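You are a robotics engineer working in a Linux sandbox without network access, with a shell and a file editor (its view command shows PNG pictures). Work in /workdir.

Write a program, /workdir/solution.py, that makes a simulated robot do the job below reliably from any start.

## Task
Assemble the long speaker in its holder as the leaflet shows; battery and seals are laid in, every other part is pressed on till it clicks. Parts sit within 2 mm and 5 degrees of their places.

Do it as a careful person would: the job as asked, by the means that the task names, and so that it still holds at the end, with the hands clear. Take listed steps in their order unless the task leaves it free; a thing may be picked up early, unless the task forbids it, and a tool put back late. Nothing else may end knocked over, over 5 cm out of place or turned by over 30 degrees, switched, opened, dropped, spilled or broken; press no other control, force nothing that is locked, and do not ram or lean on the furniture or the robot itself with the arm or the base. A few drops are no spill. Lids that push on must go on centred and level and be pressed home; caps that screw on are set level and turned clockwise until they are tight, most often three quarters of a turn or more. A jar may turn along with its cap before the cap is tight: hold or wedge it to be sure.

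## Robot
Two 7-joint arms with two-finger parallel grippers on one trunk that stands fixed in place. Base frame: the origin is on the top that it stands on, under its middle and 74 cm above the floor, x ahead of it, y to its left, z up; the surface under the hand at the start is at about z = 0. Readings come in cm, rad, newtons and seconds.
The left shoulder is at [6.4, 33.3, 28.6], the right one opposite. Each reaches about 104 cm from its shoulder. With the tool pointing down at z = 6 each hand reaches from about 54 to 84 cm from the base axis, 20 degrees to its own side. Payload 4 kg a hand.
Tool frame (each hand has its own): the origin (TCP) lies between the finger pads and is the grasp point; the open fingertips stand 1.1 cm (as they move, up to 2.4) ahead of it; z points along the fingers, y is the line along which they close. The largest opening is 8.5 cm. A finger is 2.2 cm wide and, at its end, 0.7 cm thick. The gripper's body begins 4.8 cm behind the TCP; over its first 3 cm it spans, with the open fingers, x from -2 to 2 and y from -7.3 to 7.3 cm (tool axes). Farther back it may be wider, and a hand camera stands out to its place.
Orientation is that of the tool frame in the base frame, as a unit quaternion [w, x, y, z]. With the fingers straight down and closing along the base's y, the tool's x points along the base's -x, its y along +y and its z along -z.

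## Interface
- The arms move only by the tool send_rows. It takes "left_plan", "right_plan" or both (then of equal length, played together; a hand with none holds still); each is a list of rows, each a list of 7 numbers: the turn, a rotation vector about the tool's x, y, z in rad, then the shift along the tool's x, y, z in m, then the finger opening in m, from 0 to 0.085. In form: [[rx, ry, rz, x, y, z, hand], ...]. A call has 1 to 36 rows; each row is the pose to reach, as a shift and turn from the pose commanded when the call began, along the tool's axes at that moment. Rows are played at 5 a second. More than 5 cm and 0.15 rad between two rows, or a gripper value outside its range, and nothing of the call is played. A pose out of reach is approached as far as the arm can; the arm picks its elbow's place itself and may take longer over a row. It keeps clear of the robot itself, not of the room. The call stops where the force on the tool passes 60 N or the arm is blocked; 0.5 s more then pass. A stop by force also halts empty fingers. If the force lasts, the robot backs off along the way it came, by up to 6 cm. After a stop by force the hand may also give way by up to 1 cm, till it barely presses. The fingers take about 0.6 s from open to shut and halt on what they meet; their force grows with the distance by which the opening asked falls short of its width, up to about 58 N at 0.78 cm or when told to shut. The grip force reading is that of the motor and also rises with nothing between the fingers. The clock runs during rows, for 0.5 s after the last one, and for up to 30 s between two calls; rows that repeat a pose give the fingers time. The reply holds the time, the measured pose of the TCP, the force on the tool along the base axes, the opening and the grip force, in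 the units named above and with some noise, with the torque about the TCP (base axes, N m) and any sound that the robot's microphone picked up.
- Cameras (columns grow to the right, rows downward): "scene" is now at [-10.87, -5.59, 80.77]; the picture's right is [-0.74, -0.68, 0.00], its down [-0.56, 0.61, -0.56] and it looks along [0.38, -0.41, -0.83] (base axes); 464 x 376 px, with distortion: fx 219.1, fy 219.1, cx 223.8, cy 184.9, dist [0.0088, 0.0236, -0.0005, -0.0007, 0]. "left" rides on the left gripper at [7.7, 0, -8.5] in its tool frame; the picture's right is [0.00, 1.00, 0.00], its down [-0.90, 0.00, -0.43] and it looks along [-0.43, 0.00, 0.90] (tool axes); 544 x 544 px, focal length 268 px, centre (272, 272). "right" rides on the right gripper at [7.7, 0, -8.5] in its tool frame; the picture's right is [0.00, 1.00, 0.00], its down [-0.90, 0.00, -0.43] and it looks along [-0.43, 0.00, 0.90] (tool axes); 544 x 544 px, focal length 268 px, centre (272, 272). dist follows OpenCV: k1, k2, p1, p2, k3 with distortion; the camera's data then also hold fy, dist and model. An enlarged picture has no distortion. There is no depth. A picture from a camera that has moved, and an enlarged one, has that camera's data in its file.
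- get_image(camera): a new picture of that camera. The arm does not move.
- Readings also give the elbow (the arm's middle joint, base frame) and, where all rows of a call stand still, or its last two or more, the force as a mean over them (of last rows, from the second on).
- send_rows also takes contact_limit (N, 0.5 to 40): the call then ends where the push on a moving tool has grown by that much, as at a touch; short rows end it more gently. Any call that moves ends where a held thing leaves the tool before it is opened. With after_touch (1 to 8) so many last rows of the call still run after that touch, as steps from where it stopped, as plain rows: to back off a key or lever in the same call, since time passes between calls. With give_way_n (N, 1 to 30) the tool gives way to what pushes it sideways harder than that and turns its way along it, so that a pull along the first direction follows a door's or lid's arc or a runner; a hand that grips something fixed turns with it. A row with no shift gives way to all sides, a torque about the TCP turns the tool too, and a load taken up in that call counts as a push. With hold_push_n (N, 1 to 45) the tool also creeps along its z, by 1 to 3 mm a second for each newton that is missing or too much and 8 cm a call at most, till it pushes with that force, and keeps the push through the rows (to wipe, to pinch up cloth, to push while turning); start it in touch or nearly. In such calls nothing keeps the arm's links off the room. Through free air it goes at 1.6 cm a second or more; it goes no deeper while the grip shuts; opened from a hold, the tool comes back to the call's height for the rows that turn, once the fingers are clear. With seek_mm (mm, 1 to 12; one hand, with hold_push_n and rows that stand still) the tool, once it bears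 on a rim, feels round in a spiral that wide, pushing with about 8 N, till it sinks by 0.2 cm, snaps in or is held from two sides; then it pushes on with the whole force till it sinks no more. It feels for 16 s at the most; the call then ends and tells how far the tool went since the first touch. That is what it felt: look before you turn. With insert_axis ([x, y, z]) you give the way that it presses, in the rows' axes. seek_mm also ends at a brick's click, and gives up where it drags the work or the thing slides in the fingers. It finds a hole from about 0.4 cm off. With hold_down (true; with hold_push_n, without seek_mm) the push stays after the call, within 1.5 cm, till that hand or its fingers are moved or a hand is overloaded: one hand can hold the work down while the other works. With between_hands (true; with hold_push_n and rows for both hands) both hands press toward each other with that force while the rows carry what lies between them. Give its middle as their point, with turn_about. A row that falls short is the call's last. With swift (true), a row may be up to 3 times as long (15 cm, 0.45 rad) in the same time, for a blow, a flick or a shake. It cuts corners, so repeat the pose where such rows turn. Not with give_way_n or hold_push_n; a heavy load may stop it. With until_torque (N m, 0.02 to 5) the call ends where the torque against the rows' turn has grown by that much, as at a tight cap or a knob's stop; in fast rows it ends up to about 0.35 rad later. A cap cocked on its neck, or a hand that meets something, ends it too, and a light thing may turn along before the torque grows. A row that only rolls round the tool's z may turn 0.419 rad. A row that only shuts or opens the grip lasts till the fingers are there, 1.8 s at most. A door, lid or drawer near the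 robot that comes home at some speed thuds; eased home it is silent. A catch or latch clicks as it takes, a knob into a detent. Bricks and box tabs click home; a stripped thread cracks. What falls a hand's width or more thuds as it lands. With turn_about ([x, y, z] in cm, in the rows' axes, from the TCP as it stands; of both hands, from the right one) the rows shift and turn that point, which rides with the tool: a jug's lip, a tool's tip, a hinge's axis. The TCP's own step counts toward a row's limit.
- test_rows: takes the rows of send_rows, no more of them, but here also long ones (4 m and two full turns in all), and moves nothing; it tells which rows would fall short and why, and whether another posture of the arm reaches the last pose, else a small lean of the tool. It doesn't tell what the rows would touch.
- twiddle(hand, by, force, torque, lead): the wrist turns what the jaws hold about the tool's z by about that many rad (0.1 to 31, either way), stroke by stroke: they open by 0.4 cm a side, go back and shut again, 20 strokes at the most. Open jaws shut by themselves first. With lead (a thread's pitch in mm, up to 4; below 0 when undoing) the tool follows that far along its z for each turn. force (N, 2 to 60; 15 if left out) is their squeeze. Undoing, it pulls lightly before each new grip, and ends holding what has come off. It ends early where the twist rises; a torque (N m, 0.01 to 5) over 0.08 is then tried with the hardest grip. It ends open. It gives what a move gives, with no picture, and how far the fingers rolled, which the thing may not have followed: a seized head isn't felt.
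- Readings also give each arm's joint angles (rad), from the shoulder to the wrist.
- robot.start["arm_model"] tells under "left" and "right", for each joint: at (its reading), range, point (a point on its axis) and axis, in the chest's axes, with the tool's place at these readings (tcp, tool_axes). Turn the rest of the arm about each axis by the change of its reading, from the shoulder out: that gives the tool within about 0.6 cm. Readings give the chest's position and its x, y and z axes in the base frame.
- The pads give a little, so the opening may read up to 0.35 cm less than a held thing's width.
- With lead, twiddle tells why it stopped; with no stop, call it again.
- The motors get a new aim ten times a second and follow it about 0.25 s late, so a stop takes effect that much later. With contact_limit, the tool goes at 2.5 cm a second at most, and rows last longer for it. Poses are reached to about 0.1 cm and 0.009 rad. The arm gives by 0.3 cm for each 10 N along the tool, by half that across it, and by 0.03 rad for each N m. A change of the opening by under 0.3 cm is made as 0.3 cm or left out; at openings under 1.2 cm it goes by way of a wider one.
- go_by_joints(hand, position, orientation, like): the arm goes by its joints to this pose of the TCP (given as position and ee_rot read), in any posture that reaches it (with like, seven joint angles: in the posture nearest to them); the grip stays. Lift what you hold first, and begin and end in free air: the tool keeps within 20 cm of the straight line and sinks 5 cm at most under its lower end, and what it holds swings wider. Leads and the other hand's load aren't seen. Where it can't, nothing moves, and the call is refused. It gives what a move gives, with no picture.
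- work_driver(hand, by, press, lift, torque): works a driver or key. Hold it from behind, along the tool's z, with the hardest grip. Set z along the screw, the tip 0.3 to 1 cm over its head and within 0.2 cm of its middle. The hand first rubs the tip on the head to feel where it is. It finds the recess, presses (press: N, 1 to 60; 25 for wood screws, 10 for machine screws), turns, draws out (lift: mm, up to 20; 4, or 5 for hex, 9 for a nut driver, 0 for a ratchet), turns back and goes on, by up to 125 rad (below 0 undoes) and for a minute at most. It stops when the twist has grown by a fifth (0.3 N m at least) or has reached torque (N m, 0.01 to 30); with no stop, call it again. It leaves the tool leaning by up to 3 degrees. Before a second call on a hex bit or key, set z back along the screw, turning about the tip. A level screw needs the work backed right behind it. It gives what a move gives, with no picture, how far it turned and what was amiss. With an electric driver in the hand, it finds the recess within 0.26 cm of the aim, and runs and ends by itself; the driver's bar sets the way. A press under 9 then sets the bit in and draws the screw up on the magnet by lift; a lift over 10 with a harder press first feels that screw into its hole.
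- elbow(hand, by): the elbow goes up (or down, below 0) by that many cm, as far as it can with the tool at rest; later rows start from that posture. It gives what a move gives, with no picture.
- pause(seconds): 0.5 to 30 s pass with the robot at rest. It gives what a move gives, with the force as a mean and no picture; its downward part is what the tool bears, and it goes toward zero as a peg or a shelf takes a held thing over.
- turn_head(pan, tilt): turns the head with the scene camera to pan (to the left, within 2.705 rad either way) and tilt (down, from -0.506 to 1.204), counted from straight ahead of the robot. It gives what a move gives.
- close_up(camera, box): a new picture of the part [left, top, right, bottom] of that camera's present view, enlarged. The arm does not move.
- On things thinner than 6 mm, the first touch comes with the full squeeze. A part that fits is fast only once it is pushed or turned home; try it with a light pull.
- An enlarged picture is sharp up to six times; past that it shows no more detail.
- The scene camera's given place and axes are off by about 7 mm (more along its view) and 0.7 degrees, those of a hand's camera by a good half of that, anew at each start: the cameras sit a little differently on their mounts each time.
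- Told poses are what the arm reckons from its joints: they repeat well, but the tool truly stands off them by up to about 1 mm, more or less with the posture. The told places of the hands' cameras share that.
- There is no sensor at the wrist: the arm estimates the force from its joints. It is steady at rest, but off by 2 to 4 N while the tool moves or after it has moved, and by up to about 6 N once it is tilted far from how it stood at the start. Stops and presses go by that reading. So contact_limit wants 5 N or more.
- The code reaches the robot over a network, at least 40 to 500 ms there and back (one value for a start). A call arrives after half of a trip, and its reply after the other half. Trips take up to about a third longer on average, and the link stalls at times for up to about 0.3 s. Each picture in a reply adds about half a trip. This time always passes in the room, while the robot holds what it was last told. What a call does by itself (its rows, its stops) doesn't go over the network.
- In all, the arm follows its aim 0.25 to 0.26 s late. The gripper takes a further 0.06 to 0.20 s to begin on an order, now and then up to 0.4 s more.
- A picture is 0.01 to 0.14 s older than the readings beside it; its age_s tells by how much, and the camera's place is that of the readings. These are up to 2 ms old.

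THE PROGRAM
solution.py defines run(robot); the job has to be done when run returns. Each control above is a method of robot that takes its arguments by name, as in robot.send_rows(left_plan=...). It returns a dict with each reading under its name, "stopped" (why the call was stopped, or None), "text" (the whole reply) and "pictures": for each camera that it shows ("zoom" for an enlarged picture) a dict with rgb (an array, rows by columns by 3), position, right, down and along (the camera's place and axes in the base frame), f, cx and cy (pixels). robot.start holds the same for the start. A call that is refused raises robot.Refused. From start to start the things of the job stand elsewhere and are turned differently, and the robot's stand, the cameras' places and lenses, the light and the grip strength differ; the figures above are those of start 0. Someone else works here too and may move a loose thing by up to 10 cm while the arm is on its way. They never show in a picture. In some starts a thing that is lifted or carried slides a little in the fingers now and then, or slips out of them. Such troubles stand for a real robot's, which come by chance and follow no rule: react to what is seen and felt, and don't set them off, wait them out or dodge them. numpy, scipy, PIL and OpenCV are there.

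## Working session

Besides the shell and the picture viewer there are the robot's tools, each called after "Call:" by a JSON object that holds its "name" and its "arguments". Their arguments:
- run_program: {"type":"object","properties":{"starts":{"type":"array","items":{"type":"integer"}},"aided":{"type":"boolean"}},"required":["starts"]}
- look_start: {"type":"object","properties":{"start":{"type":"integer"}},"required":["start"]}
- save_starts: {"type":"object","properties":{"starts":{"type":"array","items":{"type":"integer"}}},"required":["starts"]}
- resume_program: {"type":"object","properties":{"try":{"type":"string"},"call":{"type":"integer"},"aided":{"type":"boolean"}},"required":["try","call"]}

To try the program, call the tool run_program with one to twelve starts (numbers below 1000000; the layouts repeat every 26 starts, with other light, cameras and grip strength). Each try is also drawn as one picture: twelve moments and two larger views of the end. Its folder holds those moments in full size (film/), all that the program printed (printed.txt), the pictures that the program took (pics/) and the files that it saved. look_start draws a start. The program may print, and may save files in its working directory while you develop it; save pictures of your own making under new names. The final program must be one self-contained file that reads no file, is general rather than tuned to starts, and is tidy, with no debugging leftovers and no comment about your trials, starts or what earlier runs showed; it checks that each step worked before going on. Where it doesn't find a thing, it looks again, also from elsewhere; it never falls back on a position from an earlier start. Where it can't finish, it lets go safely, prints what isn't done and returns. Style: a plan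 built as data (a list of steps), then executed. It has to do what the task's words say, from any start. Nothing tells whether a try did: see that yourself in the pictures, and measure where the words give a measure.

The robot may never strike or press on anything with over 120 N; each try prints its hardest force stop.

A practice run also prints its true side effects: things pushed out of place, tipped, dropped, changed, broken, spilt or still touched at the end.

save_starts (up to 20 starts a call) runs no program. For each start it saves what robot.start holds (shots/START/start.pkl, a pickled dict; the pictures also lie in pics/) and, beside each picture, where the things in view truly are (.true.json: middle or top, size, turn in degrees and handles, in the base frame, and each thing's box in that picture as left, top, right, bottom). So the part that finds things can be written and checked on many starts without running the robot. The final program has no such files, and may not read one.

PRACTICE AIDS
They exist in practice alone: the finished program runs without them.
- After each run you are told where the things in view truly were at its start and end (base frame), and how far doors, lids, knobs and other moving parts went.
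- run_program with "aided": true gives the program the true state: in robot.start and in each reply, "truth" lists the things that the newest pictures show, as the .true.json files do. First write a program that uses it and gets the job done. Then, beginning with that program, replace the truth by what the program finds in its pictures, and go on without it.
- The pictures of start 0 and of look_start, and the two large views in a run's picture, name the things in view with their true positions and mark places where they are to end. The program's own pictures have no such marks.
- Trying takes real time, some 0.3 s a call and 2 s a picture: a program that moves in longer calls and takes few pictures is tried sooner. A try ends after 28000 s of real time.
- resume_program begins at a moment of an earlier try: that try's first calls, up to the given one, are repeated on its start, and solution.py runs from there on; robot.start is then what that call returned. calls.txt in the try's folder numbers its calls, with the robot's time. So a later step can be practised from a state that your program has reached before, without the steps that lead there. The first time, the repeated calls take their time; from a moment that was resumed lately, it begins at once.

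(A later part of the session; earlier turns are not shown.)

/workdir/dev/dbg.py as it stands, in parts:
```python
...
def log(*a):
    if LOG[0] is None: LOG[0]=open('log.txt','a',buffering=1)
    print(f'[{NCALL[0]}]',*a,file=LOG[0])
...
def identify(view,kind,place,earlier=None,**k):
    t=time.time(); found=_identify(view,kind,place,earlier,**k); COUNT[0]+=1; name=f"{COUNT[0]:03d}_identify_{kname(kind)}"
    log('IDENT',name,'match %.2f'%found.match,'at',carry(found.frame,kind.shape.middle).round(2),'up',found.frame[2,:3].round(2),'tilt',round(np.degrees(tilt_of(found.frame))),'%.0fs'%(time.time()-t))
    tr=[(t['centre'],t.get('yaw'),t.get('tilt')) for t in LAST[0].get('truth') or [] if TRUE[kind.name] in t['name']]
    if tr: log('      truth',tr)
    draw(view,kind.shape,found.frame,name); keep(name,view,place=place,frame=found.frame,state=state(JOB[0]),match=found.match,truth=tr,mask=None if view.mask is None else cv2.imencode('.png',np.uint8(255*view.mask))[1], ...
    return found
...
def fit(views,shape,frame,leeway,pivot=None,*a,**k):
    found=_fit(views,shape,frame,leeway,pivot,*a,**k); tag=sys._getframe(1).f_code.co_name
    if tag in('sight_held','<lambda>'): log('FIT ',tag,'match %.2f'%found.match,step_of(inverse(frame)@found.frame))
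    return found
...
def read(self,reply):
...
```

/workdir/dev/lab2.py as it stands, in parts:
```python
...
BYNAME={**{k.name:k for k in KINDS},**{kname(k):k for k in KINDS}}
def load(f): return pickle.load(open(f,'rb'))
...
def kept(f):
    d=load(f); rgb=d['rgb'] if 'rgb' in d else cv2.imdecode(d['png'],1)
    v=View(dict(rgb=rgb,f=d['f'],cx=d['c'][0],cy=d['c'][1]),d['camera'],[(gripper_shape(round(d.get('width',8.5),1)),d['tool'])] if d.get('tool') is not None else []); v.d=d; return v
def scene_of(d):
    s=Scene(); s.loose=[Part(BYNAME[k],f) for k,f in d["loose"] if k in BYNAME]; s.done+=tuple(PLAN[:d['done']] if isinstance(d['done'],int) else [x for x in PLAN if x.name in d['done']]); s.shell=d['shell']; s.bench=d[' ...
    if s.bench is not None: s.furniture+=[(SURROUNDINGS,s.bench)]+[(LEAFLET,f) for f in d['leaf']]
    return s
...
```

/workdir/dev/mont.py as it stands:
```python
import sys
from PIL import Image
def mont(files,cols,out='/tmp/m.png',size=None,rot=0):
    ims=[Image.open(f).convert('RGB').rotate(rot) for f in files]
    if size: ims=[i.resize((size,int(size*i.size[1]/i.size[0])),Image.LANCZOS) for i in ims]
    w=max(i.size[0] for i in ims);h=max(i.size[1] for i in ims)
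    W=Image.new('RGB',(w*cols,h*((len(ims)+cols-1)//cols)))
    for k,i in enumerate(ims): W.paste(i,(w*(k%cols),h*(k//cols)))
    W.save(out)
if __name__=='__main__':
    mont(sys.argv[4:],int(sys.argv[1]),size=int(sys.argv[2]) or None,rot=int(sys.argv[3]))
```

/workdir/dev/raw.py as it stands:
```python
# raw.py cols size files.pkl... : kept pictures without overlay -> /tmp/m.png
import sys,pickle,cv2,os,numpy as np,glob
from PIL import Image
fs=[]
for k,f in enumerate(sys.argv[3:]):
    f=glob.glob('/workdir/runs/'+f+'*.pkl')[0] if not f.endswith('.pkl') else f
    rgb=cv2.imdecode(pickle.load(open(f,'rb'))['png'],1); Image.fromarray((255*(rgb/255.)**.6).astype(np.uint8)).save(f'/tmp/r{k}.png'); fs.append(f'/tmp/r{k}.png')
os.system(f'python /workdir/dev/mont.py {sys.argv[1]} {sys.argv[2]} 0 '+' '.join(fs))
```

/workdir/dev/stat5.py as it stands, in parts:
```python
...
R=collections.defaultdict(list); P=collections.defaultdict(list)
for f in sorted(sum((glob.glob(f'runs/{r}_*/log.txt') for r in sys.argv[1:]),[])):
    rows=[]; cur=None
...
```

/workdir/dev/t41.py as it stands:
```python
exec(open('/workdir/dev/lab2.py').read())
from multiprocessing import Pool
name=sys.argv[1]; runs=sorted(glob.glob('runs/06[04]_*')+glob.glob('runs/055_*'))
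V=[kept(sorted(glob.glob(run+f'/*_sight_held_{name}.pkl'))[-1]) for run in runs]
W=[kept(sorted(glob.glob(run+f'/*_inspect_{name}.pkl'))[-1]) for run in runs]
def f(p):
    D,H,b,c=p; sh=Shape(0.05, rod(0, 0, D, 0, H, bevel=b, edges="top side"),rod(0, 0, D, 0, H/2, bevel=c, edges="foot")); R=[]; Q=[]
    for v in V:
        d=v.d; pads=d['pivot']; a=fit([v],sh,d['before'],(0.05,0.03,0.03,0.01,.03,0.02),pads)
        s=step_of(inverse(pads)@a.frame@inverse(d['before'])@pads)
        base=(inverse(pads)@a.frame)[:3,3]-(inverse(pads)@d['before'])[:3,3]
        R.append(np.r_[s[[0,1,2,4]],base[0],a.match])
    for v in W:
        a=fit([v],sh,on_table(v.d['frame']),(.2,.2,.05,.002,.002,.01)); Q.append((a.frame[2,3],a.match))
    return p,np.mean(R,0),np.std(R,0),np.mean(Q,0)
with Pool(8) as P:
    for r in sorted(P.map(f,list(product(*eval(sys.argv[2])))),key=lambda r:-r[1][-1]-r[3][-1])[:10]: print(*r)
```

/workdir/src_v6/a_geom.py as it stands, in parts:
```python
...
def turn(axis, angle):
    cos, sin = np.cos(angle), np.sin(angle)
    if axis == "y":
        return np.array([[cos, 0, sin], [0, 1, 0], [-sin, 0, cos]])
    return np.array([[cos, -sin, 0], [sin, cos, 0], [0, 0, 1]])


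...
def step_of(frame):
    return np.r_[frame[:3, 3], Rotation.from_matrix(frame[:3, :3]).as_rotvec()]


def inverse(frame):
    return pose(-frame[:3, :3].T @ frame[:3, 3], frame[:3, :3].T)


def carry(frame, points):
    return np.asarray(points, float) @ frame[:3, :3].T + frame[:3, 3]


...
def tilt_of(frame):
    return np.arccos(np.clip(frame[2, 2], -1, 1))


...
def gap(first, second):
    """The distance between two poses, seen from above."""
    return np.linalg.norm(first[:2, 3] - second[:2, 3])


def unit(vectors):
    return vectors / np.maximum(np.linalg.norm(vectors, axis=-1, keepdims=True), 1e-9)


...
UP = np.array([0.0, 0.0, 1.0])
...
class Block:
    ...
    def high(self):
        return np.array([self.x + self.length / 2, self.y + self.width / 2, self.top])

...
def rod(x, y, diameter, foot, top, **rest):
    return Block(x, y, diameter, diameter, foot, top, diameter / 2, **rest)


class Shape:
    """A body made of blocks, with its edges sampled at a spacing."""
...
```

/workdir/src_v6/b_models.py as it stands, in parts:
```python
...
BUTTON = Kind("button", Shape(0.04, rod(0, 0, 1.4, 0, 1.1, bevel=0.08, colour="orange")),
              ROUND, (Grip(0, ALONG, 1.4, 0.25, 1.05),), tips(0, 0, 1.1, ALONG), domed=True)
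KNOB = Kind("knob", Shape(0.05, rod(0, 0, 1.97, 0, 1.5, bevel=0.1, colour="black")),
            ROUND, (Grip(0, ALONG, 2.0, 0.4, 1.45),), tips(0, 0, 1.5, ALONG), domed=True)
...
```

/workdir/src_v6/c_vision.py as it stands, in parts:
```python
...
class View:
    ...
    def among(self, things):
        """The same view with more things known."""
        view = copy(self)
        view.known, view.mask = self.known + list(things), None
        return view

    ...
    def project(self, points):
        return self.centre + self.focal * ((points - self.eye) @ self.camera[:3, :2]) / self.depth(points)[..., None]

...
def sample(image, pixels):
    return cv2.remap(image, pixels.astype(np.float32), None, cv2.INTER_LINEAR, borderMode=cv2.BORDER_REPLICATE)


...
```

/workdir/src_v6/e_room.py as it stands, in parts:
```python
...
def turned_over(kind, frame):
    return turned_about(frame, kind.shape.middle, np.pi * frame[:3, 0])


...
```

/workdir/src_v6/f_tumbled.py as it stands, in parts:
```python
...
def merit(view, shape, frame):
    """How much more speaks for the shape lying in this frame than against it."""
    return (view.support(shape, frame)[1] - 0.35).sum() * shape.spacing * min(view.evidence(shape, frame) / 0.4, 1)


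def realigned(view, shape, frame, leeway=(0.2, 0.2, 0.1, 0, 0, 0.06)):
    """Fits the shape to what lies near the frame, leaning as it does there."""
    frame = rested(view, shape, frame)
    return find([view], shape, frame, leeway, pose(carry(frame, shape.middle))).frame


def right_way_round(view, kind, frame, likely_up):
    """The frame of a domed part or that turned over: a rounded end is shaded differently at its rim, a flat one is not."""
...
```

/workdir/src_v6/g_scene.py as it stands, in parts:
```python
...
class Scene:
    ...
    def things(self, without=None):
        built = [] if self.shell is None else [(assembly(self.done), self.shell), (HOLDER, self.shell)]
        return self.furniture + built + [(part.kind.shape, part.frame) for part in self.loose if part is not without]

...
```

```bash
cd /workdir; cat > dev/t42.py <<'E'
exec(open('/workdir/dev/lab2.py').read())
from multiprocessing import Pool
import re
NEW={'knob':replace(KNOB,shape=Shape(0.05, rod(0, 0, 1.96, 0, 1.55, bevel=0.22, colour="black"))),'button':replace(BUTTON,shape=Shape(0.04, rod(0, 0, 1.4, 0, 1.2, bevel=0.15, colour="orange")))}
def shade(view,kind,frame):
    shape, sight = kind.shape, unit(view.eye - frame[:3, 3])
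    away, facing_eye = sorted((frame, turned_over(kind, frame)), key=lambda way: way[:3, 2] @ sight)
    if facing_eye[:3, 2] @ sight < 0.35: return -1
    circle = np.array([turn("z", angle)[:, 0] for angle in np.linspace(0, 2 * np.pi, 96, endpoint=False)])
    rings = np.array([(shape.high[0] - inset) * circle + shape.high[2] * UP for inset in (0.45, 0.35, 0.25, 0.08)])
    tones, places = (values.reshape(4, 16, 6, 3).mean(2) for values in (sample(view.tone, view.project(carry(facing_eye, rings))), rings))
    uneven = tones - places @ np.linalg.lstsq(places[:3].reshape(-1, 3), tones[:3].reshape(-1, 3), rcond=None)[0]
    return np.median(np.linalg.norm(uneven[3] - uneven[2], axis=1))
def f(p):
    v=kept(p); d=v.d; name=re.search('identify_(\w+)',p).group(1)
    if d['match']<.4: return None
    s=scene_of(d['state']); things=[t for t in s.things() if t[0] is not BYNAME[name].shape or gap(t[1],d['frame'])>2]
    out=p[5:-4].replace('identify_','').replace('_start','/')
    for k in (BYNAME[name],NEW[name]):
        w=v.among(things)
        if d.get('mask') is not None: w.mask=cv2.imdecode(d['mask'],0).astype(np.float32)/255
        a=identify(w,k,d['place']); out+=' | %.2f tilt %3.0f shade %.3f'%(a.match,np.degrees(tilt_of(a.frame)),shade(w,k,a.frame))
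    return out+' '+str([t[2] for t in d.get('truth') or []])
fs=[f for r in ('051','052','054','055','058','060','068') for n in ('knob','button') for f in sorted(glob.glob(f'runs/{r}_*/*_identify_{n}.pkl'))]+sorted(glob.glob('runs/064_start96/*_identify_knob.pkl'))
with Pool(2) as P:
    for r in P.imap(f,fs):
        if r: print(r,flush=True)
E
timeout 570 python dev/t42.py 2>&1 | grep -v Warn
```

```text
  v=kept(p); d=v.d; name=re.search('identify_(\w+)',p).group(1)
051/61/093_knob | 0.57 tilt  69 shade 0.259 | 0.50 tilt  88 shade -1.000 []
051/61/095_knob | 0.57 tilt  64 shade 0.160 | 0.88 tilt   0 shade 0.351 []
051/61/097_knob | 0.56 tilt   0 shade 0.230 | 0.84 tilt   0 shade 0.156 []
051/61/099_knob | 0.67 tilt   0 shade 0.060 | 0.86 tilt   0 shade 0.074 []
052/66/085_knob | 0.71 tilt   0 shade 0.120 | 0.78 tilt   0 shade 0.133 []
052/66/087_knob | 0.66 tilt   0 shade 0.117 | 0.86 tilt   0 shade 0.308 []
052/66/089_knob | 0.67 tilt   0 shade 0.199 | 0.85 tilt   0 shade 0.521 []
054/1003/149_knob | 0.61 tilt  90 shade 0.045 | 0.79 tilt  82 shade -1.000 [85]
054/1003/151_knob | 0.60 tilt  90 shade 0.046 | 0.80 tilt  82 shade -1.000 [85]
054/1003/156_knob | 0.69 tilt   0 shade 0.177 | 0.70 tilt   0 shade 0.174 [0]
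054/1003/158_knob | 0.67 tilt   0 shade 0.168 | 0.73 tilt   0 shade 0.100 [0]
054/1003/113_button | 0.78 tilt 180 shade 0.023 | 0.81 tilt 180 shade 0.041 [180]
054/1003/115_button | 0.83 tilt 177 shade 0.004 | 0.80 tilt 180 shade 0.009 [180]
054/1003/119_button | 0.72 tilt  90 shade -1.000 | 0.73 tilt  85 shade -1.000 [90]
054/1003/121_button | 0.70 tilt  90 shade 0.226 | 0.70 tilt  90 shade 0.275 [90]
054/1003/125_button | 0.72 tilt   0 shade 0.232 | 0.79 tilt   0 shade 0.256 [0]
054/1003/127_button | 0.74 tilt   0 shade 0.189 | 0.77 tilt   0 shade 0.175 [0]
054/1003/137_button | 0.75 tilt   0 shade 0.140 | 0.82 tilt   0 shade 0.170 [0]
054/1003/139_button | 0.74 tilt   0 shade 0.500 | 0.77 tilt   0 shade 0.517 [0]
054/1004/105_button | 0.65 tilt 180 shade 0.022 | 0.80 tilt 180 shade 0.029 [180]
054/1004/107_button | 0.81 tilt 177 shade 0.022 | 0.85 tilt 180 shade 0.023 [180]
054/1004/111_button | 0.62 tilt  90 shade -1.000 | 0.80 tilt  88 shade -1.000 [90]
054/1004/113_button | 0.67 tilt  90 shade 0.181 | 0.85 tilt  90 shade 0.286 [90]
054/1004/117_button | 0.65 tilt   0 shade 0.172 | 0.84 tilt   0 shade 0.182 [0]
054/1004/119_button | 0.76 tilt   0 shade 0.137 | 0.84 tilt   0 shade 0.178 [0]
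054/1010/094_button | 0.69 tilt  27 shade 0.210 | 0.79 tilt  28 shade 0.165 [0]
055/51/206_knob | 0.59 tilt  59 shade 0.120 | 0.88 tilt   0 shade 0.249 []
055/51/208_knob | 0.66 tilt 180 shade 0.044 | 0.85 tilt   0 shade 0.207 []
055/51/210_knob | 0.66 tilt   2 shade 0.299 | 0.87 tilt   0 shade 0.746 []
055/51/212_knob | 0.68 tilt   0 shade 0.066 | 0.82 tilt   0 shade 0.210 []
055/71/121_button | 0.73 tilt   0 shade 0.143 | 0.80 tilt   0 shade 0.175 []
055/71/123_button | 0.76 tilt   0 shade 0.132 | 0.81 tilt   0 shade 0.222 []
058/1020/118_knob | 0.46 tilt  90 shade -1.000 | 0.63 tilt  90 shade -1.000 [90]
058/1020/120_knob | 0.69 tilt  90 shade -1.000 | 0.63 tilt  90 shade -1.000 [90]
058/1020/125_knob | 0.62 tilt   0 shade 0.112 | 0.72 tilt   0 shade 0.115 [0]
058/1020/127_knob | 0.56 tilt   0 shade 0.174 | 0.74 tilt   0 shade 0.215 [0]
058/1017/112_button | 0.77 tilt   0 shade 0.156 | 0.61 tilt  21 shade 0.240 [0]
058/1017/114_button | 0.78 tilt   0 shade 0.156 | 0.87 tilt   0 shade 0.199 [0]
058/1020/105_button | 0.74 tilt   0 shade 0.059 | 0.64 tilt  25 shade 0.150 [0]
058/1020/107_button | 0.73 tilt   0 shade 0.062 | 0.82 tilt   0 shade 0.062 [0]
060/77/132_knob | 0.49 tilt  34 shade 0.164 | 0.71 tilt  90 shade -1.000 []
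060/77/140_knob | 0.52 tilt  82 shade -1.000 | 0.54 tilt   0 shade 0.218 []
060/77/142_knob | 0.47 tilt  90 shade -1.000 | 0.50 tilt  84 shade -1.000 []
060/77/144_knob | 0.56 tilt  54 shade -1.000 | 0.44 tilt  54 shade -1.000 []
060/77/146_knob | 0.34 tilt  55 shade -1.000 | 0.53 tilt  53 shade -1.000 []
060/77/156_knob | 0.60 tilt  78 shade -1.000 | 0.49 tilt  90 shade -1.000 []
060/77/158_knob | 0.53 tilt   0 shade 0.183 | 0.64 tilt  90 shade 0.205 []
060/77/160_knob | 0.58 tilt   0 shade 0.183 | 0.69 tilt  90 shade 0.164 []
060/77/164_knob | 0.65 tilt   0 shade 0.144 | 0.64 tilt   0 shade 0.116 []
060/77/166_knob | 0.67 tilt   0 shade 0.223 | 0.69 tilt   0 shade 0.123 []
060/76/097_button | 0.81 tilt   0 shade 0.135 | 0.85 tilt   0 shade 0.159 []
060/76/099_button | 0.77 tilt   0 shade 0.116 | 0.84 tilt   0 shade 0.150 []
068/91/004_knob | 0.52 tilt  67 shade -1.000 | 0.82 tilt  57 shade -1.000 [90]
068/91/006_knob | 0.74 tilt  90 shade -1.000 | 0.82 tilt  57 shade -1.000 [90]
068/91/011_knob | 0.65 tilt   0 shade 0.217 | 0.68 tilt   0 shade 0.187 [0]
068/91/013_knob | 0.61 tilt   0 shade 0.132 | 0.79 tilt   0 shade 0.134 [0]
064/96/102_knob | 0.74 tilt 180 shade 0.012 | 0.78 tilt  33 shade 0.083 []
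064/96/105_knob | 0.76 tilt 180 shade 0.008 | 0.77 tilt 180 shade 0.020 []
064/96/109_knob | 0.52 tilt  90 shade -1.000 | 0.78 tilt  86 shade -1.000 []
064/96/111_knob | 0.61 tilt  81 shade -1.000 | 0.56 tilt  52 shade 0.249 []
064/96/113_knob | 0.45 tilt  27 shade 0.255 | 0.40 tilt  67 shade -1.000 []
064/96/115_knob | 0.34 tilt   0 shade 0.233 | 0.46 tilt  89 shade -1.000 []
064/96/121_knob | 0.56 tilt  90 shade -1.000 | 0.67 tilt  62 shade -1.000 []
064/96/123_knob | 0.63 tilt  90 shade 0.071 | 0.73 tilt  90 shade 0.122 []
064/96/127_knob | 0.64 tilt   0 shade 0.112 | 0.63 tilt   0 shade 0.105 []
064/96/129_knob | 0.71 tilt   0 shade 0.245 | 0.72 tilt   0 shade 0.094 []
```

```bash
cd /workdir; python dev/raw.py 4 400 054_start1003/149 054_start1003/151 068_start91/006 064_start96/105 064_start96/123 054_start1004/113 054_start1004/107 064_start91/144; python - <<'E'
import json,glob
d=json.load(open(glob.glob('/workdir/shots/3/pics/*scene*.true.json')[0]))
for t in (d if isinstance(d,list) else d.get('things',d.values())):
    if any(k in str(t) for k in('knob','button','disc','clip','module','driver','battery','seal')): print({k:v for k,v in t.items() if k!='box'})
E
```

```text
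{'name': 'battery pack', 'centre': [20.8, -22.1, 0.8], 'size': [6.4, 2.2, 1.6], 'yaw': -117.0, 'tilt': 0, 'foot_top_z': [0.0, 1.6]}
{'name': 'orange seal', 'centre': [51.9, -70.1, 0.2], 'size': [4.4, 4.4, 0.4], 'yaw': 52.0, 'tilt': 0, 'foot_top_z': [0.0, 0.4]}
{'name': 'orange seal', 'centre': [16.3, -77.5, 0.2], 'size': [4.4, 4.4, 0.4], 'yaw': 178.0, 'tilt': 0, 'foot_top_z': [0.0, 0.4]}
{'name': 'white battery clip', 'centre': [14.5, -32.5, 0.7], 'size': [1.4, 2.9, 1.3], 'yaw': 101.0, 'tilt': 0, 'foot_top_z': [0.0, 1.3]}
{'name': 'red wireless module', 'centre': [29.8, -22.8, 0.5], 'size': [2.4, 1.4, 1.0], 'yaw': 22.0, 'tilt': 0, 'foot_top_z': [0.0, 1.0]}
{'name': 'bar driver', 'centre': [26.4, -74.3, 1.3], 'size': [4.4, 4.4, 2.6], 'yaw': -21.0, 'tilt': 0, 'foot_top_z': [0.0, 2.7]}
{'name': 'bar driver', 'centre': [13.8, -42.1, 1.3], 'size': [4.4, 4.4, 2.6], 'yaw': 47.0, 'tilt': 0, 'foot_top_z': [0.0, 2.7]}
{'name': 'silver bass disc', 'centre': [10.7, -64.7, 0.8], 'size': [3.6, 3.6, 1.6], 'yaw': 7.0, 'tilt': 0, 'foot_top_z': [0.0, 1.6]}
```

View /tmp/m.png

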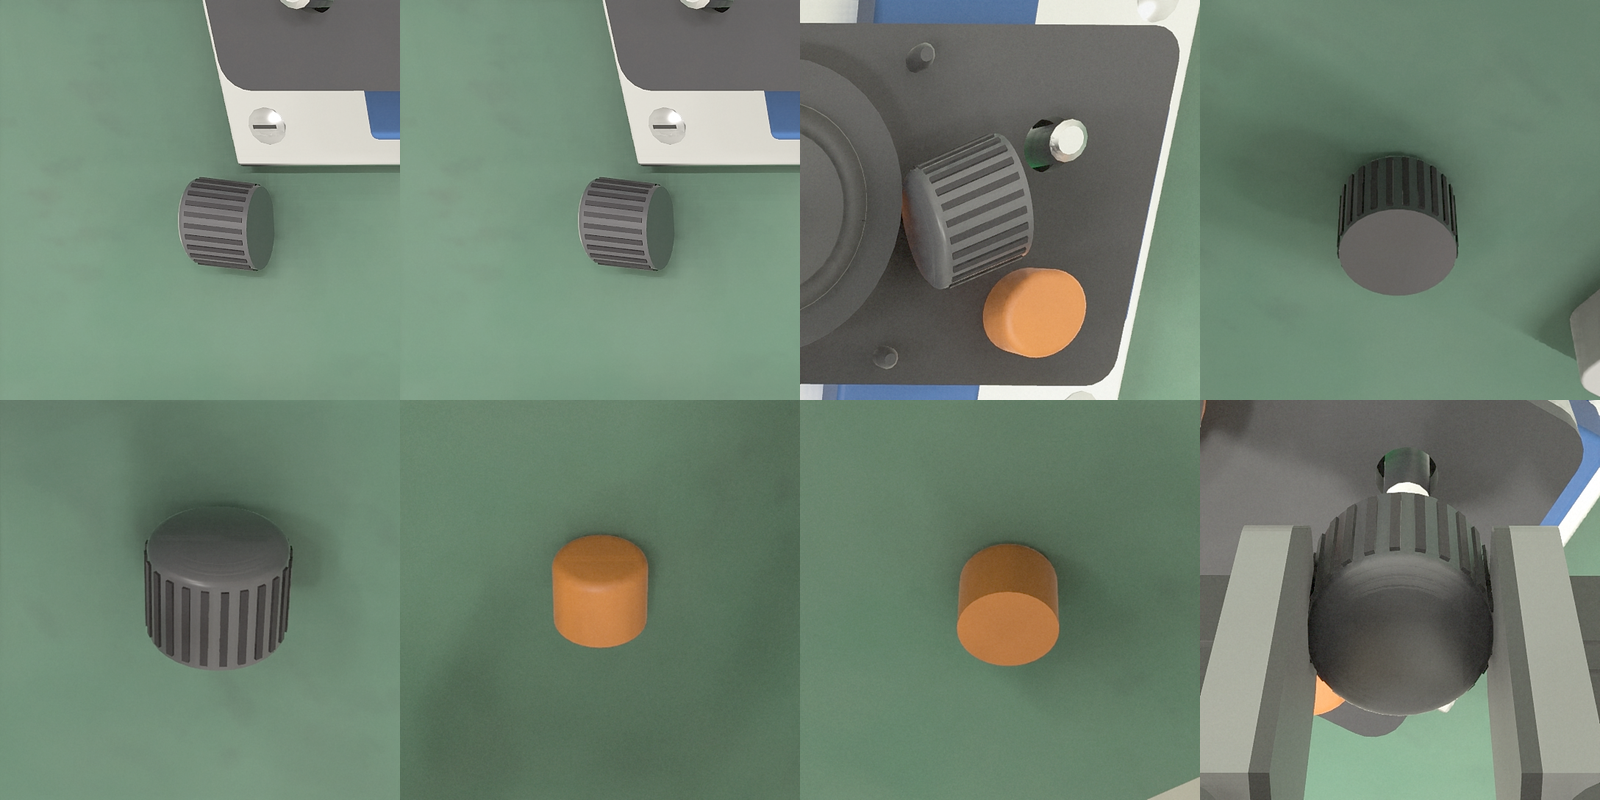

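```bash
cd /workdir; python - <<'E'
import json,glob
seen=set()
for f in glob.glob('/workdir/shots/*/pics/*.true.json'):
    d=json.load(open(f))
    for t in (d if isinstance(d,list) else d.get('things',d.values())):
        if any(k in t['name'] for k in('knob','button')): seen.add((t['name'],tuple(t['size']),tuple(t['foot_top_z'])))
print(seen)
E
sed -i 's/D,H,b,c=p; sh=Shape(0.05, rod(0, 0, D, 0, H, bevel=b, edges="top side"),rod(0, 0, D, 0, H\/2, bevel=c, edges="foot"))/D,H,b,c=p; sh=Shape(0.05, rod(0, 0, D, 0, H, bevel=b, edges="top"),rod(0, 0, D, 0, H\/2, edges="foot"),rod(0,0,c,.1,H-b,edges="side"))/' dev/t41.py; python dev/t41.py knob "[(1.85,1.88,1.91,1.94),(1.45,1.5),(.15,.2,.25),(1.98,)]"; grep -n "def ways_up" -A14 src/*.py;  grep -n "def turned_over" -A6 src/*.py; sed -n '/^class Shape/,$p' src/a_geom.py
```

```text
{('orange power button', (1.4, 1.4, 1.1), (0.0, 1.1)), ('ribbed volume knob', (2.0, 2.0, 1.5), (0.0, 1.5))}
(1.91, 1.45, 0.15, 1.98) [-0.056 -0.012 -0.025  0.019 -0.041  0.72 ] [0.033 0.028 0.022 0.014 0.035 0.028] [0.048 0.709]
(1.94, 1.45, 0.2, 1.98) [-0.072 -0.013 -0.019  0.007 -0.067  0.721] [0.035 0.028 0.023 0.013 0.037 0.029] [0.021 0.709]
(1.91, 1.5, 0.2, 1.98) [-0.062 -0.012 -0.006  0.015 -0.05   0.712] [0.037 0.028 0.023 0.017 0.04  0.03 ] [0.035 0.709]
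(1.94, 1.5, 0.25, 1.98) [-0.078 -0.013 -0.001  0.001 -0.077  0.712] [0.036 0.028 0.024 0.017 0.042 0.032] [0.009 0.706]
(1.88, 1.5, 0.15, 1.98) [-0.043 -0.012 -0.015  0.022 -0.026  0.713] [0.037 0.027 0.023 0.015 0.038 0.03 ] [0.05  0.699]
(1.94, 1.45, 0.25, 1.98) [-0.056 -0.012 -0.065  0.018 -0.042  0.707] [0.031 0.029 0.023 0.016 0.031 0.032] [0.073 0.704]
(1.94, 1.45, 0.15, 1.98) [-0.08  -0.013  0.019 -0.018 -0.094  0.713] [0.042 0.028 0.028 0.02  0.042 0.036] [-0.025  0.697]
(1.91, 1.5, 0.25, 1.98) [-0.051 -0.012 -0.045  0.031 -0.026  0.706] [0.032 0.028 0.019 0.014 0.033 0.029] [0.079 0.701]
(1.91, 1.45, 0.2, 1.98) [-0.042 -0.012 -0.069  0.03  -0.018  0.702] [0.029 0.028 0.02  0.016 0.029 0.037] [0.092 0.694]
(1.91, 1.5, 0.15, 1.98) [-0.063 -0.012  0.02  -0.018 -0.076  0.696] [0.036 0.028 0.023 0.019 0.042 0.044] [-0.013  0.699]
src/e_room.py:198:def ways_up(kind, frame):
src/e_room.py-199-    return [frame, turned_over(kind, frame)] if kind.reversible else [frame]
src/e_room.py-200-
src/e_room.py-201-
src/e_room.py-202-def twin_like(kind, frame, other):
src/e_room.py-203-    """Of all the frames in which the part looks as in this one, the one that is turned most like the other."""
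src/e_room.py-204-    frame = max(ways_up(kind, frame), key=lambda way: way[:3, 2] @ other[:3, 2])
src/e_room.py-205-    axes, step = frame[:3, :3].T @ other[:3, :3], 1e-6 if kind.turns == ROUND else 2 * np.pi / kind.turns
src/e_room.py-206-    return frame @ flat_pose(0, 0, 0, step * round(np.arctan2(axes[1, 0] - axes[0, 1], axes[0, 0] + axes[1, 1]) / step))
src/e_room.py-207-
src/e_room.py-208-
src/e_room.py-209-def grip_on(skin, low, aside):
src/e_room.py-210-    """A grip along x on a skin's points, down to a height and aside of the origin; none where it would not hold."""
src/e_room.py-211-    under = skin[(np.abs(skin[:, 1] - aside) < 1.15) & (skin[:, 2] > low - 0.05)]
src/e_room.py-212-    inner = under[(np.abs(under[:, 1] - aside) < 0.85) & (under[:, 2] > low + 0.27)]
src/e_room.py:194:def turned_over(kind, frame):
src/e_room.py-195-    return turned_about(frame, kind.shape.middle, np.pi * frame[:3, 0])
src/e_room.py-196-
src/e_room.py-197-
src/e_room.py-198-def ways_up(kind, frame):
src/e_room.py-199-    return [frame, turned_over(kind, frame)] if kind.reversible else [frame]
src/e_room.py-200-
class Shape:
    """A body made of blocks, with its edges sampled at a spacing."""

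    def __init__(self, spacing, *blocks):
        self.spacing, self.blocks = spacing, blocks
        self.samples = np.vstack([block.edge_samples(spacing) for block in blocks])
        self.low, self.high = np.min([block.low for block in blocks], 0), np.max([block.high for block in blocks], 0)
        self.middle = (self.low + self.high) / 2
        self.corners = grid(self.low, self.high, 999)
        self.radius = np.linalg.norm(self.high - self.low) / 2
        self.box = Block(*self.middle[:2], *(self.high - self.low)[:2], self.low[2], self.high[2])

    @cached_property
    def solids(self):
        """The blocks, with all that have no holes rolled into one whose measures are arrays."""
        plain = [astuple(block)[:7] for block in self.blocks if not block.holes]
        return [block for block in self.blocks if block.holes] + ([Block(*np.transpose(plain))] if plain else [])

    def distance(self, points):
        return np.min([block.distance(points[:, None]).min(1) for block in self.solids], axis=0)

    def hides(self, eye, points, grow=-0.02):
        hidden = self.box.hides(eye, points, max(grow, 0.01))
        if hidden.any():
            hidden[hidden] = np.any([block.hides(eye, points[hidden], grow) for block in self.blocks], axis=0)
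        return hidden

    @cached_property
    def hull(self):
        return Shape(50.0, self.box)

    @cached_property
    def sketch(self):
        """The shape with every edge that a picture might show, clear or not."""
        return Shape(self.spacing, *(replace(block, edges="top foot side") for block in self.blocks))

    @cached_property
    def skin(self):
        return np.vstack([block.skin(max(self.radius / 30, 0.14)) for block in self.blocks])

    @cached_property
    def paint(self):
        """For each colour, points on the faces that have it."""
        return {colour: np.vstack([block.skin(self.radius / 12) for block in self.blocks if block.colour == colour])
                for colour in {block.colour for block in self.blocks} - {""}}

    def edges_seen(self, eye):
        """Points and directions of the edges that an eye (in the shape's frame) sees."""
        core, first, second = self.samples[:, :3], self.samples[:, 3:6], self.samples[:, 6:9]
        radius = self.samples[:, 9]
        sight, along, middle = unit(eye - core), np.cross(first, second), unit(first + second)
        faces = ((first * sight).sum(1) > 0).astype(int) + ((second * sight).sum(1) > 0)
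        grazing = unit(np.cross(along, sight))
        grazing *= np.sign((grazing * middle).sum(1, keepdims=True))
        points = core + radius[:, None] * np.where(faces[:, None] == 1, grazing, middle)
        keep = (faces == 1) | (faces == 2) & (radius < 0.13)
        keep[keep] = ~self.hides(eye, points[keep] + 0.02 * sight[keep], -0.02 - self.blocks[0].bevel / 3)
        return points[keep], along[keep]
```

```bash
cd /workdir; cat > dev/t43.py <<'E'
exec(open('/workdir/dev/lab2.py').read())
from multiprocessing import Pool
import re
name=sys.argv[1]; k=BYNAME[name]; D=[]
OLD={'knob':Shape(0.05, rod(0, 0, 1.97, 0, 1.5, bevel=0.1)),'button':Shape(0.04, rod(0, 0, 1.4, 0, 1.1, bevel=0.08))}[name]
for run in sorted(glob.glob('runs/06[04]_*')+glob.glob('runs/05[125]_*')):
    fs=sorted(glob.glob(run+f'/*_sight_held_{name}.pkl'))
    if not fs: continue
    L=open(run+'/log.txt').read(); i=L.index(os.path.basename(fs[-1])[:-4]); m=re.search(r'LOWER \[(.*?)\]',L[i:])
    if not m: continue
    goal=np.array(m.group(1).split(),float); m=re.search(r'press press \[(.*?)\]',L[i:]); at=np.array(m.group(1).split(),float)
    v=kept(fs[-1]); d=v.d; a=fit([v],OLD,d['before'],(0.05,0.03,0.03,0.01,0.03,0.02),d['pivot'])
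    D.append((v,a.frame[:3,3]-(at-goal)*(1,1,0)))
def f(p):
    sh=eval(p[0]); R=[]
    for v,true in D:
        d=v.d; pads=d['pivot']; a=fit([v],sh,d['before'],(0.05,0.03,0.03,0.01,p[1],0.02),pads)
        e=(a.frame[:3,3]-true)*(1,1,0); ax=unit(pads[:3,0]*(1,1,0))
        R.append((e@ax,e@pads[:3,1],step_of(inverse(pads)@a.frame@inverse(d['before'])@pads)[4],a.match))
    return p,np.mean(R,0),np.std(R,0)
S={'knob':['OLD','Shape(.05,rod(0,0,1.96,0,1.55,bevel=.22))','Shape(.05,rod(0,0,1.97,0,1.5,bevel=.2))','Shape(.05,rod(0,0,1.9,0,1.5,bevel=.18,edges="top"),rod(0,0,1.9,0,.7,edges="foot"),rod(0,0,1.98,.1,1.25,edges="side"))','Shape(.05,rod(0,0,1.93,0,1.5,bevel=.22,edges="top side"),rod(0,0,1.93,0,.7,edges="foot"))'],
'button':['OLD','Shape(.04,rod(0,0,1.4,0,1.2,bevel=.15))','Shape(.04,rod(0,0,1.4,0,1.1,bevel=.15,edges="top side"),rod(0,0,1.4,0,.5,edges="foot"))','Shape(.04,rod(0,0,1.4,0,1.1,bevel=.13,edges="top side"),rod(0,0,1.4,0,.5,edges="foot"))']}[name]
print(len(D))
with Pool(2) as P:
    for r in P.map(f,list(product(S,(.03,.01)))): print(*r[1:],r[0])
E
python dev/t43.py knob; python dev/t43.py button
```

```text
42
[ 0.036  0.001 -0.032  0.545] [0.038 0.032 0.02  0.062] ('OLD', 0.03)
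[ 0.072  0.    -0.007  0.514] [0.047 0.033 0.007 0.062] ('OLD', 0.01)
[ 0.087 -0.002  0.001  0.731] [0.053 0.032 0.014 0.036] ('Shape(.05,rod(0,0,1.96,0,1.55,bevel=.22))', 0.03)
[ 0.087 -0.002  0.     0.73 ] [0.052 0.032 0.003 0.037] ('Shape(.05,rod(0,0,1.96,0,1.55,bevel=.22))', 0.01)
[ 0.079 -0.002 -0.004  0.727] [0.052 0.032 0.015 0.036] ('Shape(.05,rod(0,0,1.97,0,1.5,bevel=.2))', 0.03)
[ 0.081 -0.002 -0.001  0.725] [0.051 0.032 0.003 0.037] ('Shape(.05,rod(0,0,1.97,0,1.5,bevel=.2))', 0.01)
[0.041 0.    0.018 0.719] [0.053 0.032 0.016 0.035] ('Shape(.05,rod(0,0,1.9,0,1.5,bevel=.18,edges="top"),rod(0,0,1.9,0,.7,edges="foot"),rod(0,0,1.98,.1,1.25,edges="side"))', 0.03)
[0.036 0.    0.003 0.713] [0.051 0.032 0.003 0.036] ('Shape(.05,rod(0,0,1.9,0,1.5,bevel=.18,edges="top"),rod(0,0,1.9,0,.7,edges="foot"),rod(0,0,1.98,.1,1.25,edges="side"))', 0.01)
[ 0.009 -0.001 -0.001  0.715] [0.053 0.033 0.017 0.038] ('Shape(.05,rod(0,0,1.93,0,1.5,bevel=.22,edges="top side"),rod(0,0,1.93,0,.7,edges="foot"))', 0.03)
[ 0.009 -0.001 -0.     0.713] [0.052 0.032 0.004 0.039] ('Shape(.05,rod(0,0,1.93,0,1.5,bevel=.22,edges="top side"),rod(0,0,1.93,0,.7,edges="foot"))', 0.01)
42
[ 0.021 -0.006 -0.011  0.647] [0.048 0.031 0.02  0.031] ('OLD', 0.03)
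[ 0.023 -0.006 -0.003  0.641] [0.042 0.032 0.004 0.03 ] ('OLD', 0.01)
[ 0.038 -0.006 -0.008  0.786] [0.048 0.032 0.016 0.046] ('Shape(.04,rod(0,0,1.4,0,1.2,bevel=.15))', 0.03)
[ 0.038 -0.006 -0.001  0.785] [0.047 0.032 0.003 0.047] ('Shape(.04,rod(0,0,1.4,0,1.2,bevel=.15))', 0.01)
[-0.007 -0.006 -0.001  0.795] [0.042 0.032 0.014 0.023] ('Shape(.04,rod(0,0,1.4,0,1.1,bevel=.15,edges="top side"),rod(0,0,1.4,0,.5,edges="foot"))', 0.03)
[-0.007 -0.006 -0.     0.794] [0.039 0.032 0.003 0.023] ('Shape(.04,rod(0,0,1.4,0,1.1,bevel=.15,edges="top side"),rod(0,0,1.4,0,.5,edges="foot"))', 0.01)
[-0.021 -0.006 -0.01   0.793] [0.048 0.031 0.02  0.028] ('Shape(.04,rod(0,0,1.4,0,1.1,bevel=.13,edges="top side"),rod(0,0,1.4,0,.5,edges="foot"))', 0.03)
[-0.022 -0.006 -0.002  0.791] [0.042 0.032 0.003 0.029] ('Shape(.04,rod(0,0,1.4,0,1.1,bevel=.13,edges="top side"),rod(0,0,1.4,0,.5,edges="foot"))', 0.01)
```

```bash
cd /workdir; cat > dev/t42.py <<'E'
exec(open('/workdir/dev/lab2.py').read())
from multiprocessing import Pool
import re
NEW={'knob':replace(KNOB,shape=Shape(.05,rod(0,0,1.93,0,1.5,bevel=.22,edges="top side",colour="black"),rod(0,0,1.93,0,.7,edges="foot"))),'button':replace(BUTTON,shape=Shape(.04,rod(0,0,1.4,0,1.1,bevel=.15,edges="top side",colour="orange"),rod(0,0,1.4,0,.5,edges="foot")))}
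def shade(view,kind,frame):
    shape, sight = kind.shape, unit(view.eye - frame[:3, 3])
    away, facing_eye = sorted((frame, turned_over(kind, frame)), key=lambda way: way[:3, 2] @ sight)
    if facing_eye[:3, 2] @ sight < 0.35: return -1
    circle = np.array([turn("z", angle)[:, 0] for angle in np.linspace(0, 2 * np.pi, 96, endpoint=False)])
    rings = np.array([(shape.high[0] - inset) * circle + shape.high[2] * UP for inset in (0.45, 0.35, 0.25, 0.08)])
    tones, places = (values.reshape(4, 16, 6, 3).mean(2) for values in (sample(view.tone, view.project(carry(facing_eye, rings))), rings))
    uneven = tones - places @ np.linalg.lstsq(places[:3].reshape(-1, 3), tones[:3].reshape(-1, 3), rcond=None)[0]
    return np.median(np.linalg.norm(uneven[3] - uneven[2], axis=1))
def f(p):
    v=kept(p); d=v.d; name=re.search(r'identify_(\w+)',p).group(1)
    if d['match']<.4: return None
    s=scene_of(d['state']); things=[t for t in s.things() if t[0] is not BYNAME[name].shape or gap(t[1],d['frame'])>2]
    out=p[5:-4].replace('identify_','').replace('_start','/'); k=NEW[name]
    w=v.among(things)
    if d.get('mask') is not None: w.mask=cv2.imdecode(d['mask'],0).astype(np.float32)/255
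    a=identify(w,replace(k,domed=False),d['place']); b=realigned(w,k.shape,turned_over(k,a.frame)); c=right_way_round(w,k,a.frame,a.frame[:3,2])
    out+=' old %3.0f | %.2f tilt %3.0f merit %.2f flipped %.2f shade %.3f %s'%(np.degrees(tilt_of(d['frame'])),a.match,np.degrees(tilt_of(a.frame)),merit(w,k.shape,a.frame),merit(w,k.shape,b),shade(w,k,a.frame),'' if c[:3,2]@a.frame[:3,2]>0 else 'FLIP')
    return out+' '+str([t[2] for t in d.get('truth') or []])
fs=[f for r in ('051','052','054','055','058','060','068') for n in ('knob','button') for f in sorted(glob.glob(f'runs/{r}_*/*_identify_{n}.pkl'))]+sorted(glob.glob('runs/064_start96/*_identify_knob.pkl'))
with Pool(2) as P:
    for r in P.imap(f,fs):
        if r: print(r,flush=True)
E
timeout 570 python dev/t42.py 2>&1 | grep -v Warn
```

```text
051/61/093_knob old  90 | 0.63 tilt  90 merit 2.87 flipped 1.51 shade -1.000  []
051/61/095_knob old  65 | 0.73 tilt 180 merit 5.12 flipped 4.35 shade 0.059 FLIP []
051/61/097_knob old   0 | 0.67 tilt 180 merit 4.91 flipped 4.44 shade 0.072 FLIP []
051/61/099_knob old   0 | 0.68 tilt 180 merit 4.86 flipped 4.57 shade 0.044  []
052/66/085_knob old   0 | 0.76 tilt 180 merit 5.10 flipped 3.93 shade 0.127 FLIP []
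052/66/087_knob old   0 | 0.71 tilt 180 merit 5.03 flipped 4.53 shade 0.079 FLIP []
052/66/089_knob old   0 | 0.67 tilt 180 merit 4.93 flipped 4.55 shade 0.094 FLIP []
054/1003/149_knob old  90 | 0.65 tilt  84 merit 4.85 flipped 2.45 shade -1.000  [85]
054/1003/151_knob old  90 | 0.65 tilt  84 merit 4.85 flipped 2.46 shade -1.000  [85]
054/1003/156_knob old   0 | 0.69 tilt 180 merit 4.46 flipped 3.55 shade 0.169 FLIP [0]
054/1003/158_knob old   0 | 0.73 tilt 180 merit 5.19 flipped 3.94 shade 0.127 FLIP [0]
054/1003/113_button old 180 | 0.82 tilt 180 merit 4.32 flipped 3.13 shade 0.027  [180]
054/1003/115_button old 180 | 0.83 tilt 180 merit 4.29 flipped 3.12 shade 0.003  [180]
054/1003/119_button old  90 | 0.75 tilt  90 merit 4.16 flipped 2.53 shade -1.000  [90]
054/1003/121_button old  90 | 0.67 tilt  90 merit 3.12 flipped 3.24 shade 0.155 FLIP [90]
054/1003/125_button old   0 | 0.75 tilt 180 merit 3.74 flipped 3.06 shade 0.234 FLIP [0]
054/1003/127_button old   0 | 0.71 tilt 180 merit 3.43 flipped 3.25 shade 0.200 FLIP [0]
054/1003/137_button old   0 | 0.65 tilt 180 merit 3.34 flipped 3.19 shade 0.094 FLIP [0]
054/1003/139_button old   0 | 0.81 tilt   0 merit 3.12 flipped 3.71 shade 0.478  [0]
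054/1004/105_button old 180 | 0.83 tilt 180 merit 4.35 flipped 3.29 shade 0.019  [180]
054/1004/107_button old 177 | 0.86 tilt 180 merit 4.53 flipped 3.27 shade 0.018  [180]
054/1004/111_button old  90 | 0.80 tilt  90 merit 3.21 flipped 3.01 shade -1.000  [90]
054/1004/113_button old  90 | 0.70 tilt  90 merit 3.47 flipped 3.33 shade 0.105 FLIP [90]
054/1004/117_button old   0 | 0.66 tilt 180 merit 3.55 flipped 3.30 shade 0.172 FLIP [0]
054/1004/119_button old   0 | 0.74 tilt 180 merit 3.88 flipped 3.31 shade 0.096 FLIP [0]
054/1010/094_button old  27 | 0.81 tilt 154 merit 2.35 flipped 1.74 shade 0.217 FLIP [0]
055/51/206_knob old  59 | 0.76 tilt 180 merit 5.29 flipped 4.17 shade 0.050  []
055/51/208_knob old 180 | 0.73 tilt 180 merit 5.32 flipped 4.54 shade 0.031  []
055/51/210_knob old   0 | 0.84 tilt   0 merit 4.45 flipped 5.16 shade 0.723  []
055/51/212_knob old   0 | 0.76 tilt 180 merit 5.43 flipped 4.38 shade 0.045  []
055/71/121_button old   0 | 0.80 tilt   0 merit 3.01 flipped 3.26 shade 0.183  []
055/71/123_button old   0 | 0.73 tilt 180 merit 3.55 flipped 3.27 shade 0.100 FLIP []
058/1020/118_knob old  90 | 0.71 tilt  90 merit 4.36 flipped 2.52 shade -1.000  [90]
058/1020/120_knob old  90 | 0.72 tilt  90 merit 4.41 flipped 2.57 shade -1.000  [90]
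058/1020/125_knob old   0 | 0.69 tilt 180 merit 4.73 flipped 3.83 shade 0.100 FLIP [0]
058/1020/127_knob old   0 | 0.60 tilt 180 merit 4.32 flipped 3.91 shade 0.091 FLIP [0]
058/1017/112_button old   0 | 0.76 tilt  34 merit 2.87 flipped 2.71 shade 0.244  [0]
058/1017/114_button old   0 | 0.75 tilt 180 merit 3.92 flipped 3.42 shade 0.115 FLIP [0]
058/1020/105_button old   0 | 0.78 tilt  45 merit 2.99 flipped 2.59 shade 0.159  [0]
058/1020/107_button old   0 | 0.70 tilt 180 merit 3.65 flipped 3.32 shade 0.083 FLIP [0]
060/77/132_knob old  34 | 0.59 tilt  90 merit 2.33 flipped 2.87 shade -1.000  []
060/77/140_knob old  82 | 0.52 tilt 180 merit 1.86 flipped 1.90 shade 0.315 FLIP []
060/77/142_knob old  90 | 0.53 tilt  90 merit 3.45 flipped 2.18 shade -1.000  []
060/77/144_knob old 126 | 0.44 tilt  54 merit 2.37 flipped 0.16 shade -1.000  []
060/77/146_knob old 126 | 0.50 tilt 125 merit 1.06 flipped 1.02 shade -1.000  []
060/77/156_knob old  78 | 0.52 tilt 150 merit 2.59 flipped 1.90 shade 0.272 FLIP []
060/77/158_knob old  90 | 0.62 tilt  90 merit 4.07 flipped 3.46 shade 0.056 FLIP []
060/77/160_knob old  90 | 0.62 tilt  90 merit 4.26 flipped 3.77 shade 0.038  []
060/77/164_knob old   0 | 0.61 tilt 180 merit 3.94 flipped 3.14 shade 0.150 FLIP []
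060/77/166_knob old   0 | 0.73 tilt 180 merit 5.17 flipped 3.87 shade 0.151 FLIP []
060/76/097_button old   0 | 0.74 tilt 180 merit 3.98 flipped 3.38 shade 0.121 FLIP []
060/76/099_button old   0 | 0.75 tilt 180 merit 3.91 flipped 3.33 shade 0.101 FLIP []
068/91/004_knob old  67 | 0.82 tilt  58 merit 4.28 flipped 3.98 shade -1.000  [90]
068/91/006_knob old  90 | 0.83 tilt  57 merit 4.33 flipped 4.05 shade -1.000  [90]
068/91/011_knob old   0 | 0.65 tilt 180 merit 4.34 flipped 3.38 shade 0.222 FLIP [0]
068/91/013_knob old   0 | 0.71 tilt 180 merit 5.17 flipped 4.14 shade 0.057 FLIP [0]
064/96/102_knob old 180 | 0.80 tilt 180 merit 5.55 flipped 4.02 shade 0.010  []
064/96/105_knob old 180 | 0.81 tilt 180 merit 5.69 flipped 4.08 shade 0.006  []
064/96/109_knob old  90 | 0.68 tilt  90 merit 3.24 flipped 2.65 shade -1.000  []
064/96/111_knob old  81 | 0.52 tilt 124 merit 1.62 flipped 1.28 shade -1.000  []
064/96/113_knob old  27 | 0.37 tilt 122 merit 0.44 flipped 0.23 shade 0.285 FLIP []
064/96/115_knob old  27 | 0.26 tilt  87 merit 0.39 flipped 0.18 shade -1.000  []
064/96/121_knob old  90 | 0.52 tilt  90 merit 3.00 flipped 2.23 shade -1.000  []
064/96/123_knob old  90 | 0.64 tilt  90 merit 4.40 flipped 3.93 shade 0.111 FLIP []
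064/96/127_knob old   0 | 0.61 tilt 180 merit 3.87 flipped 3.12 shade 0.195 FLIP []
064/96/129_knob old   0 | 0.75 tilt 180 merit 5.30 flipped 3.99 shade 0.152 FLIP []
```

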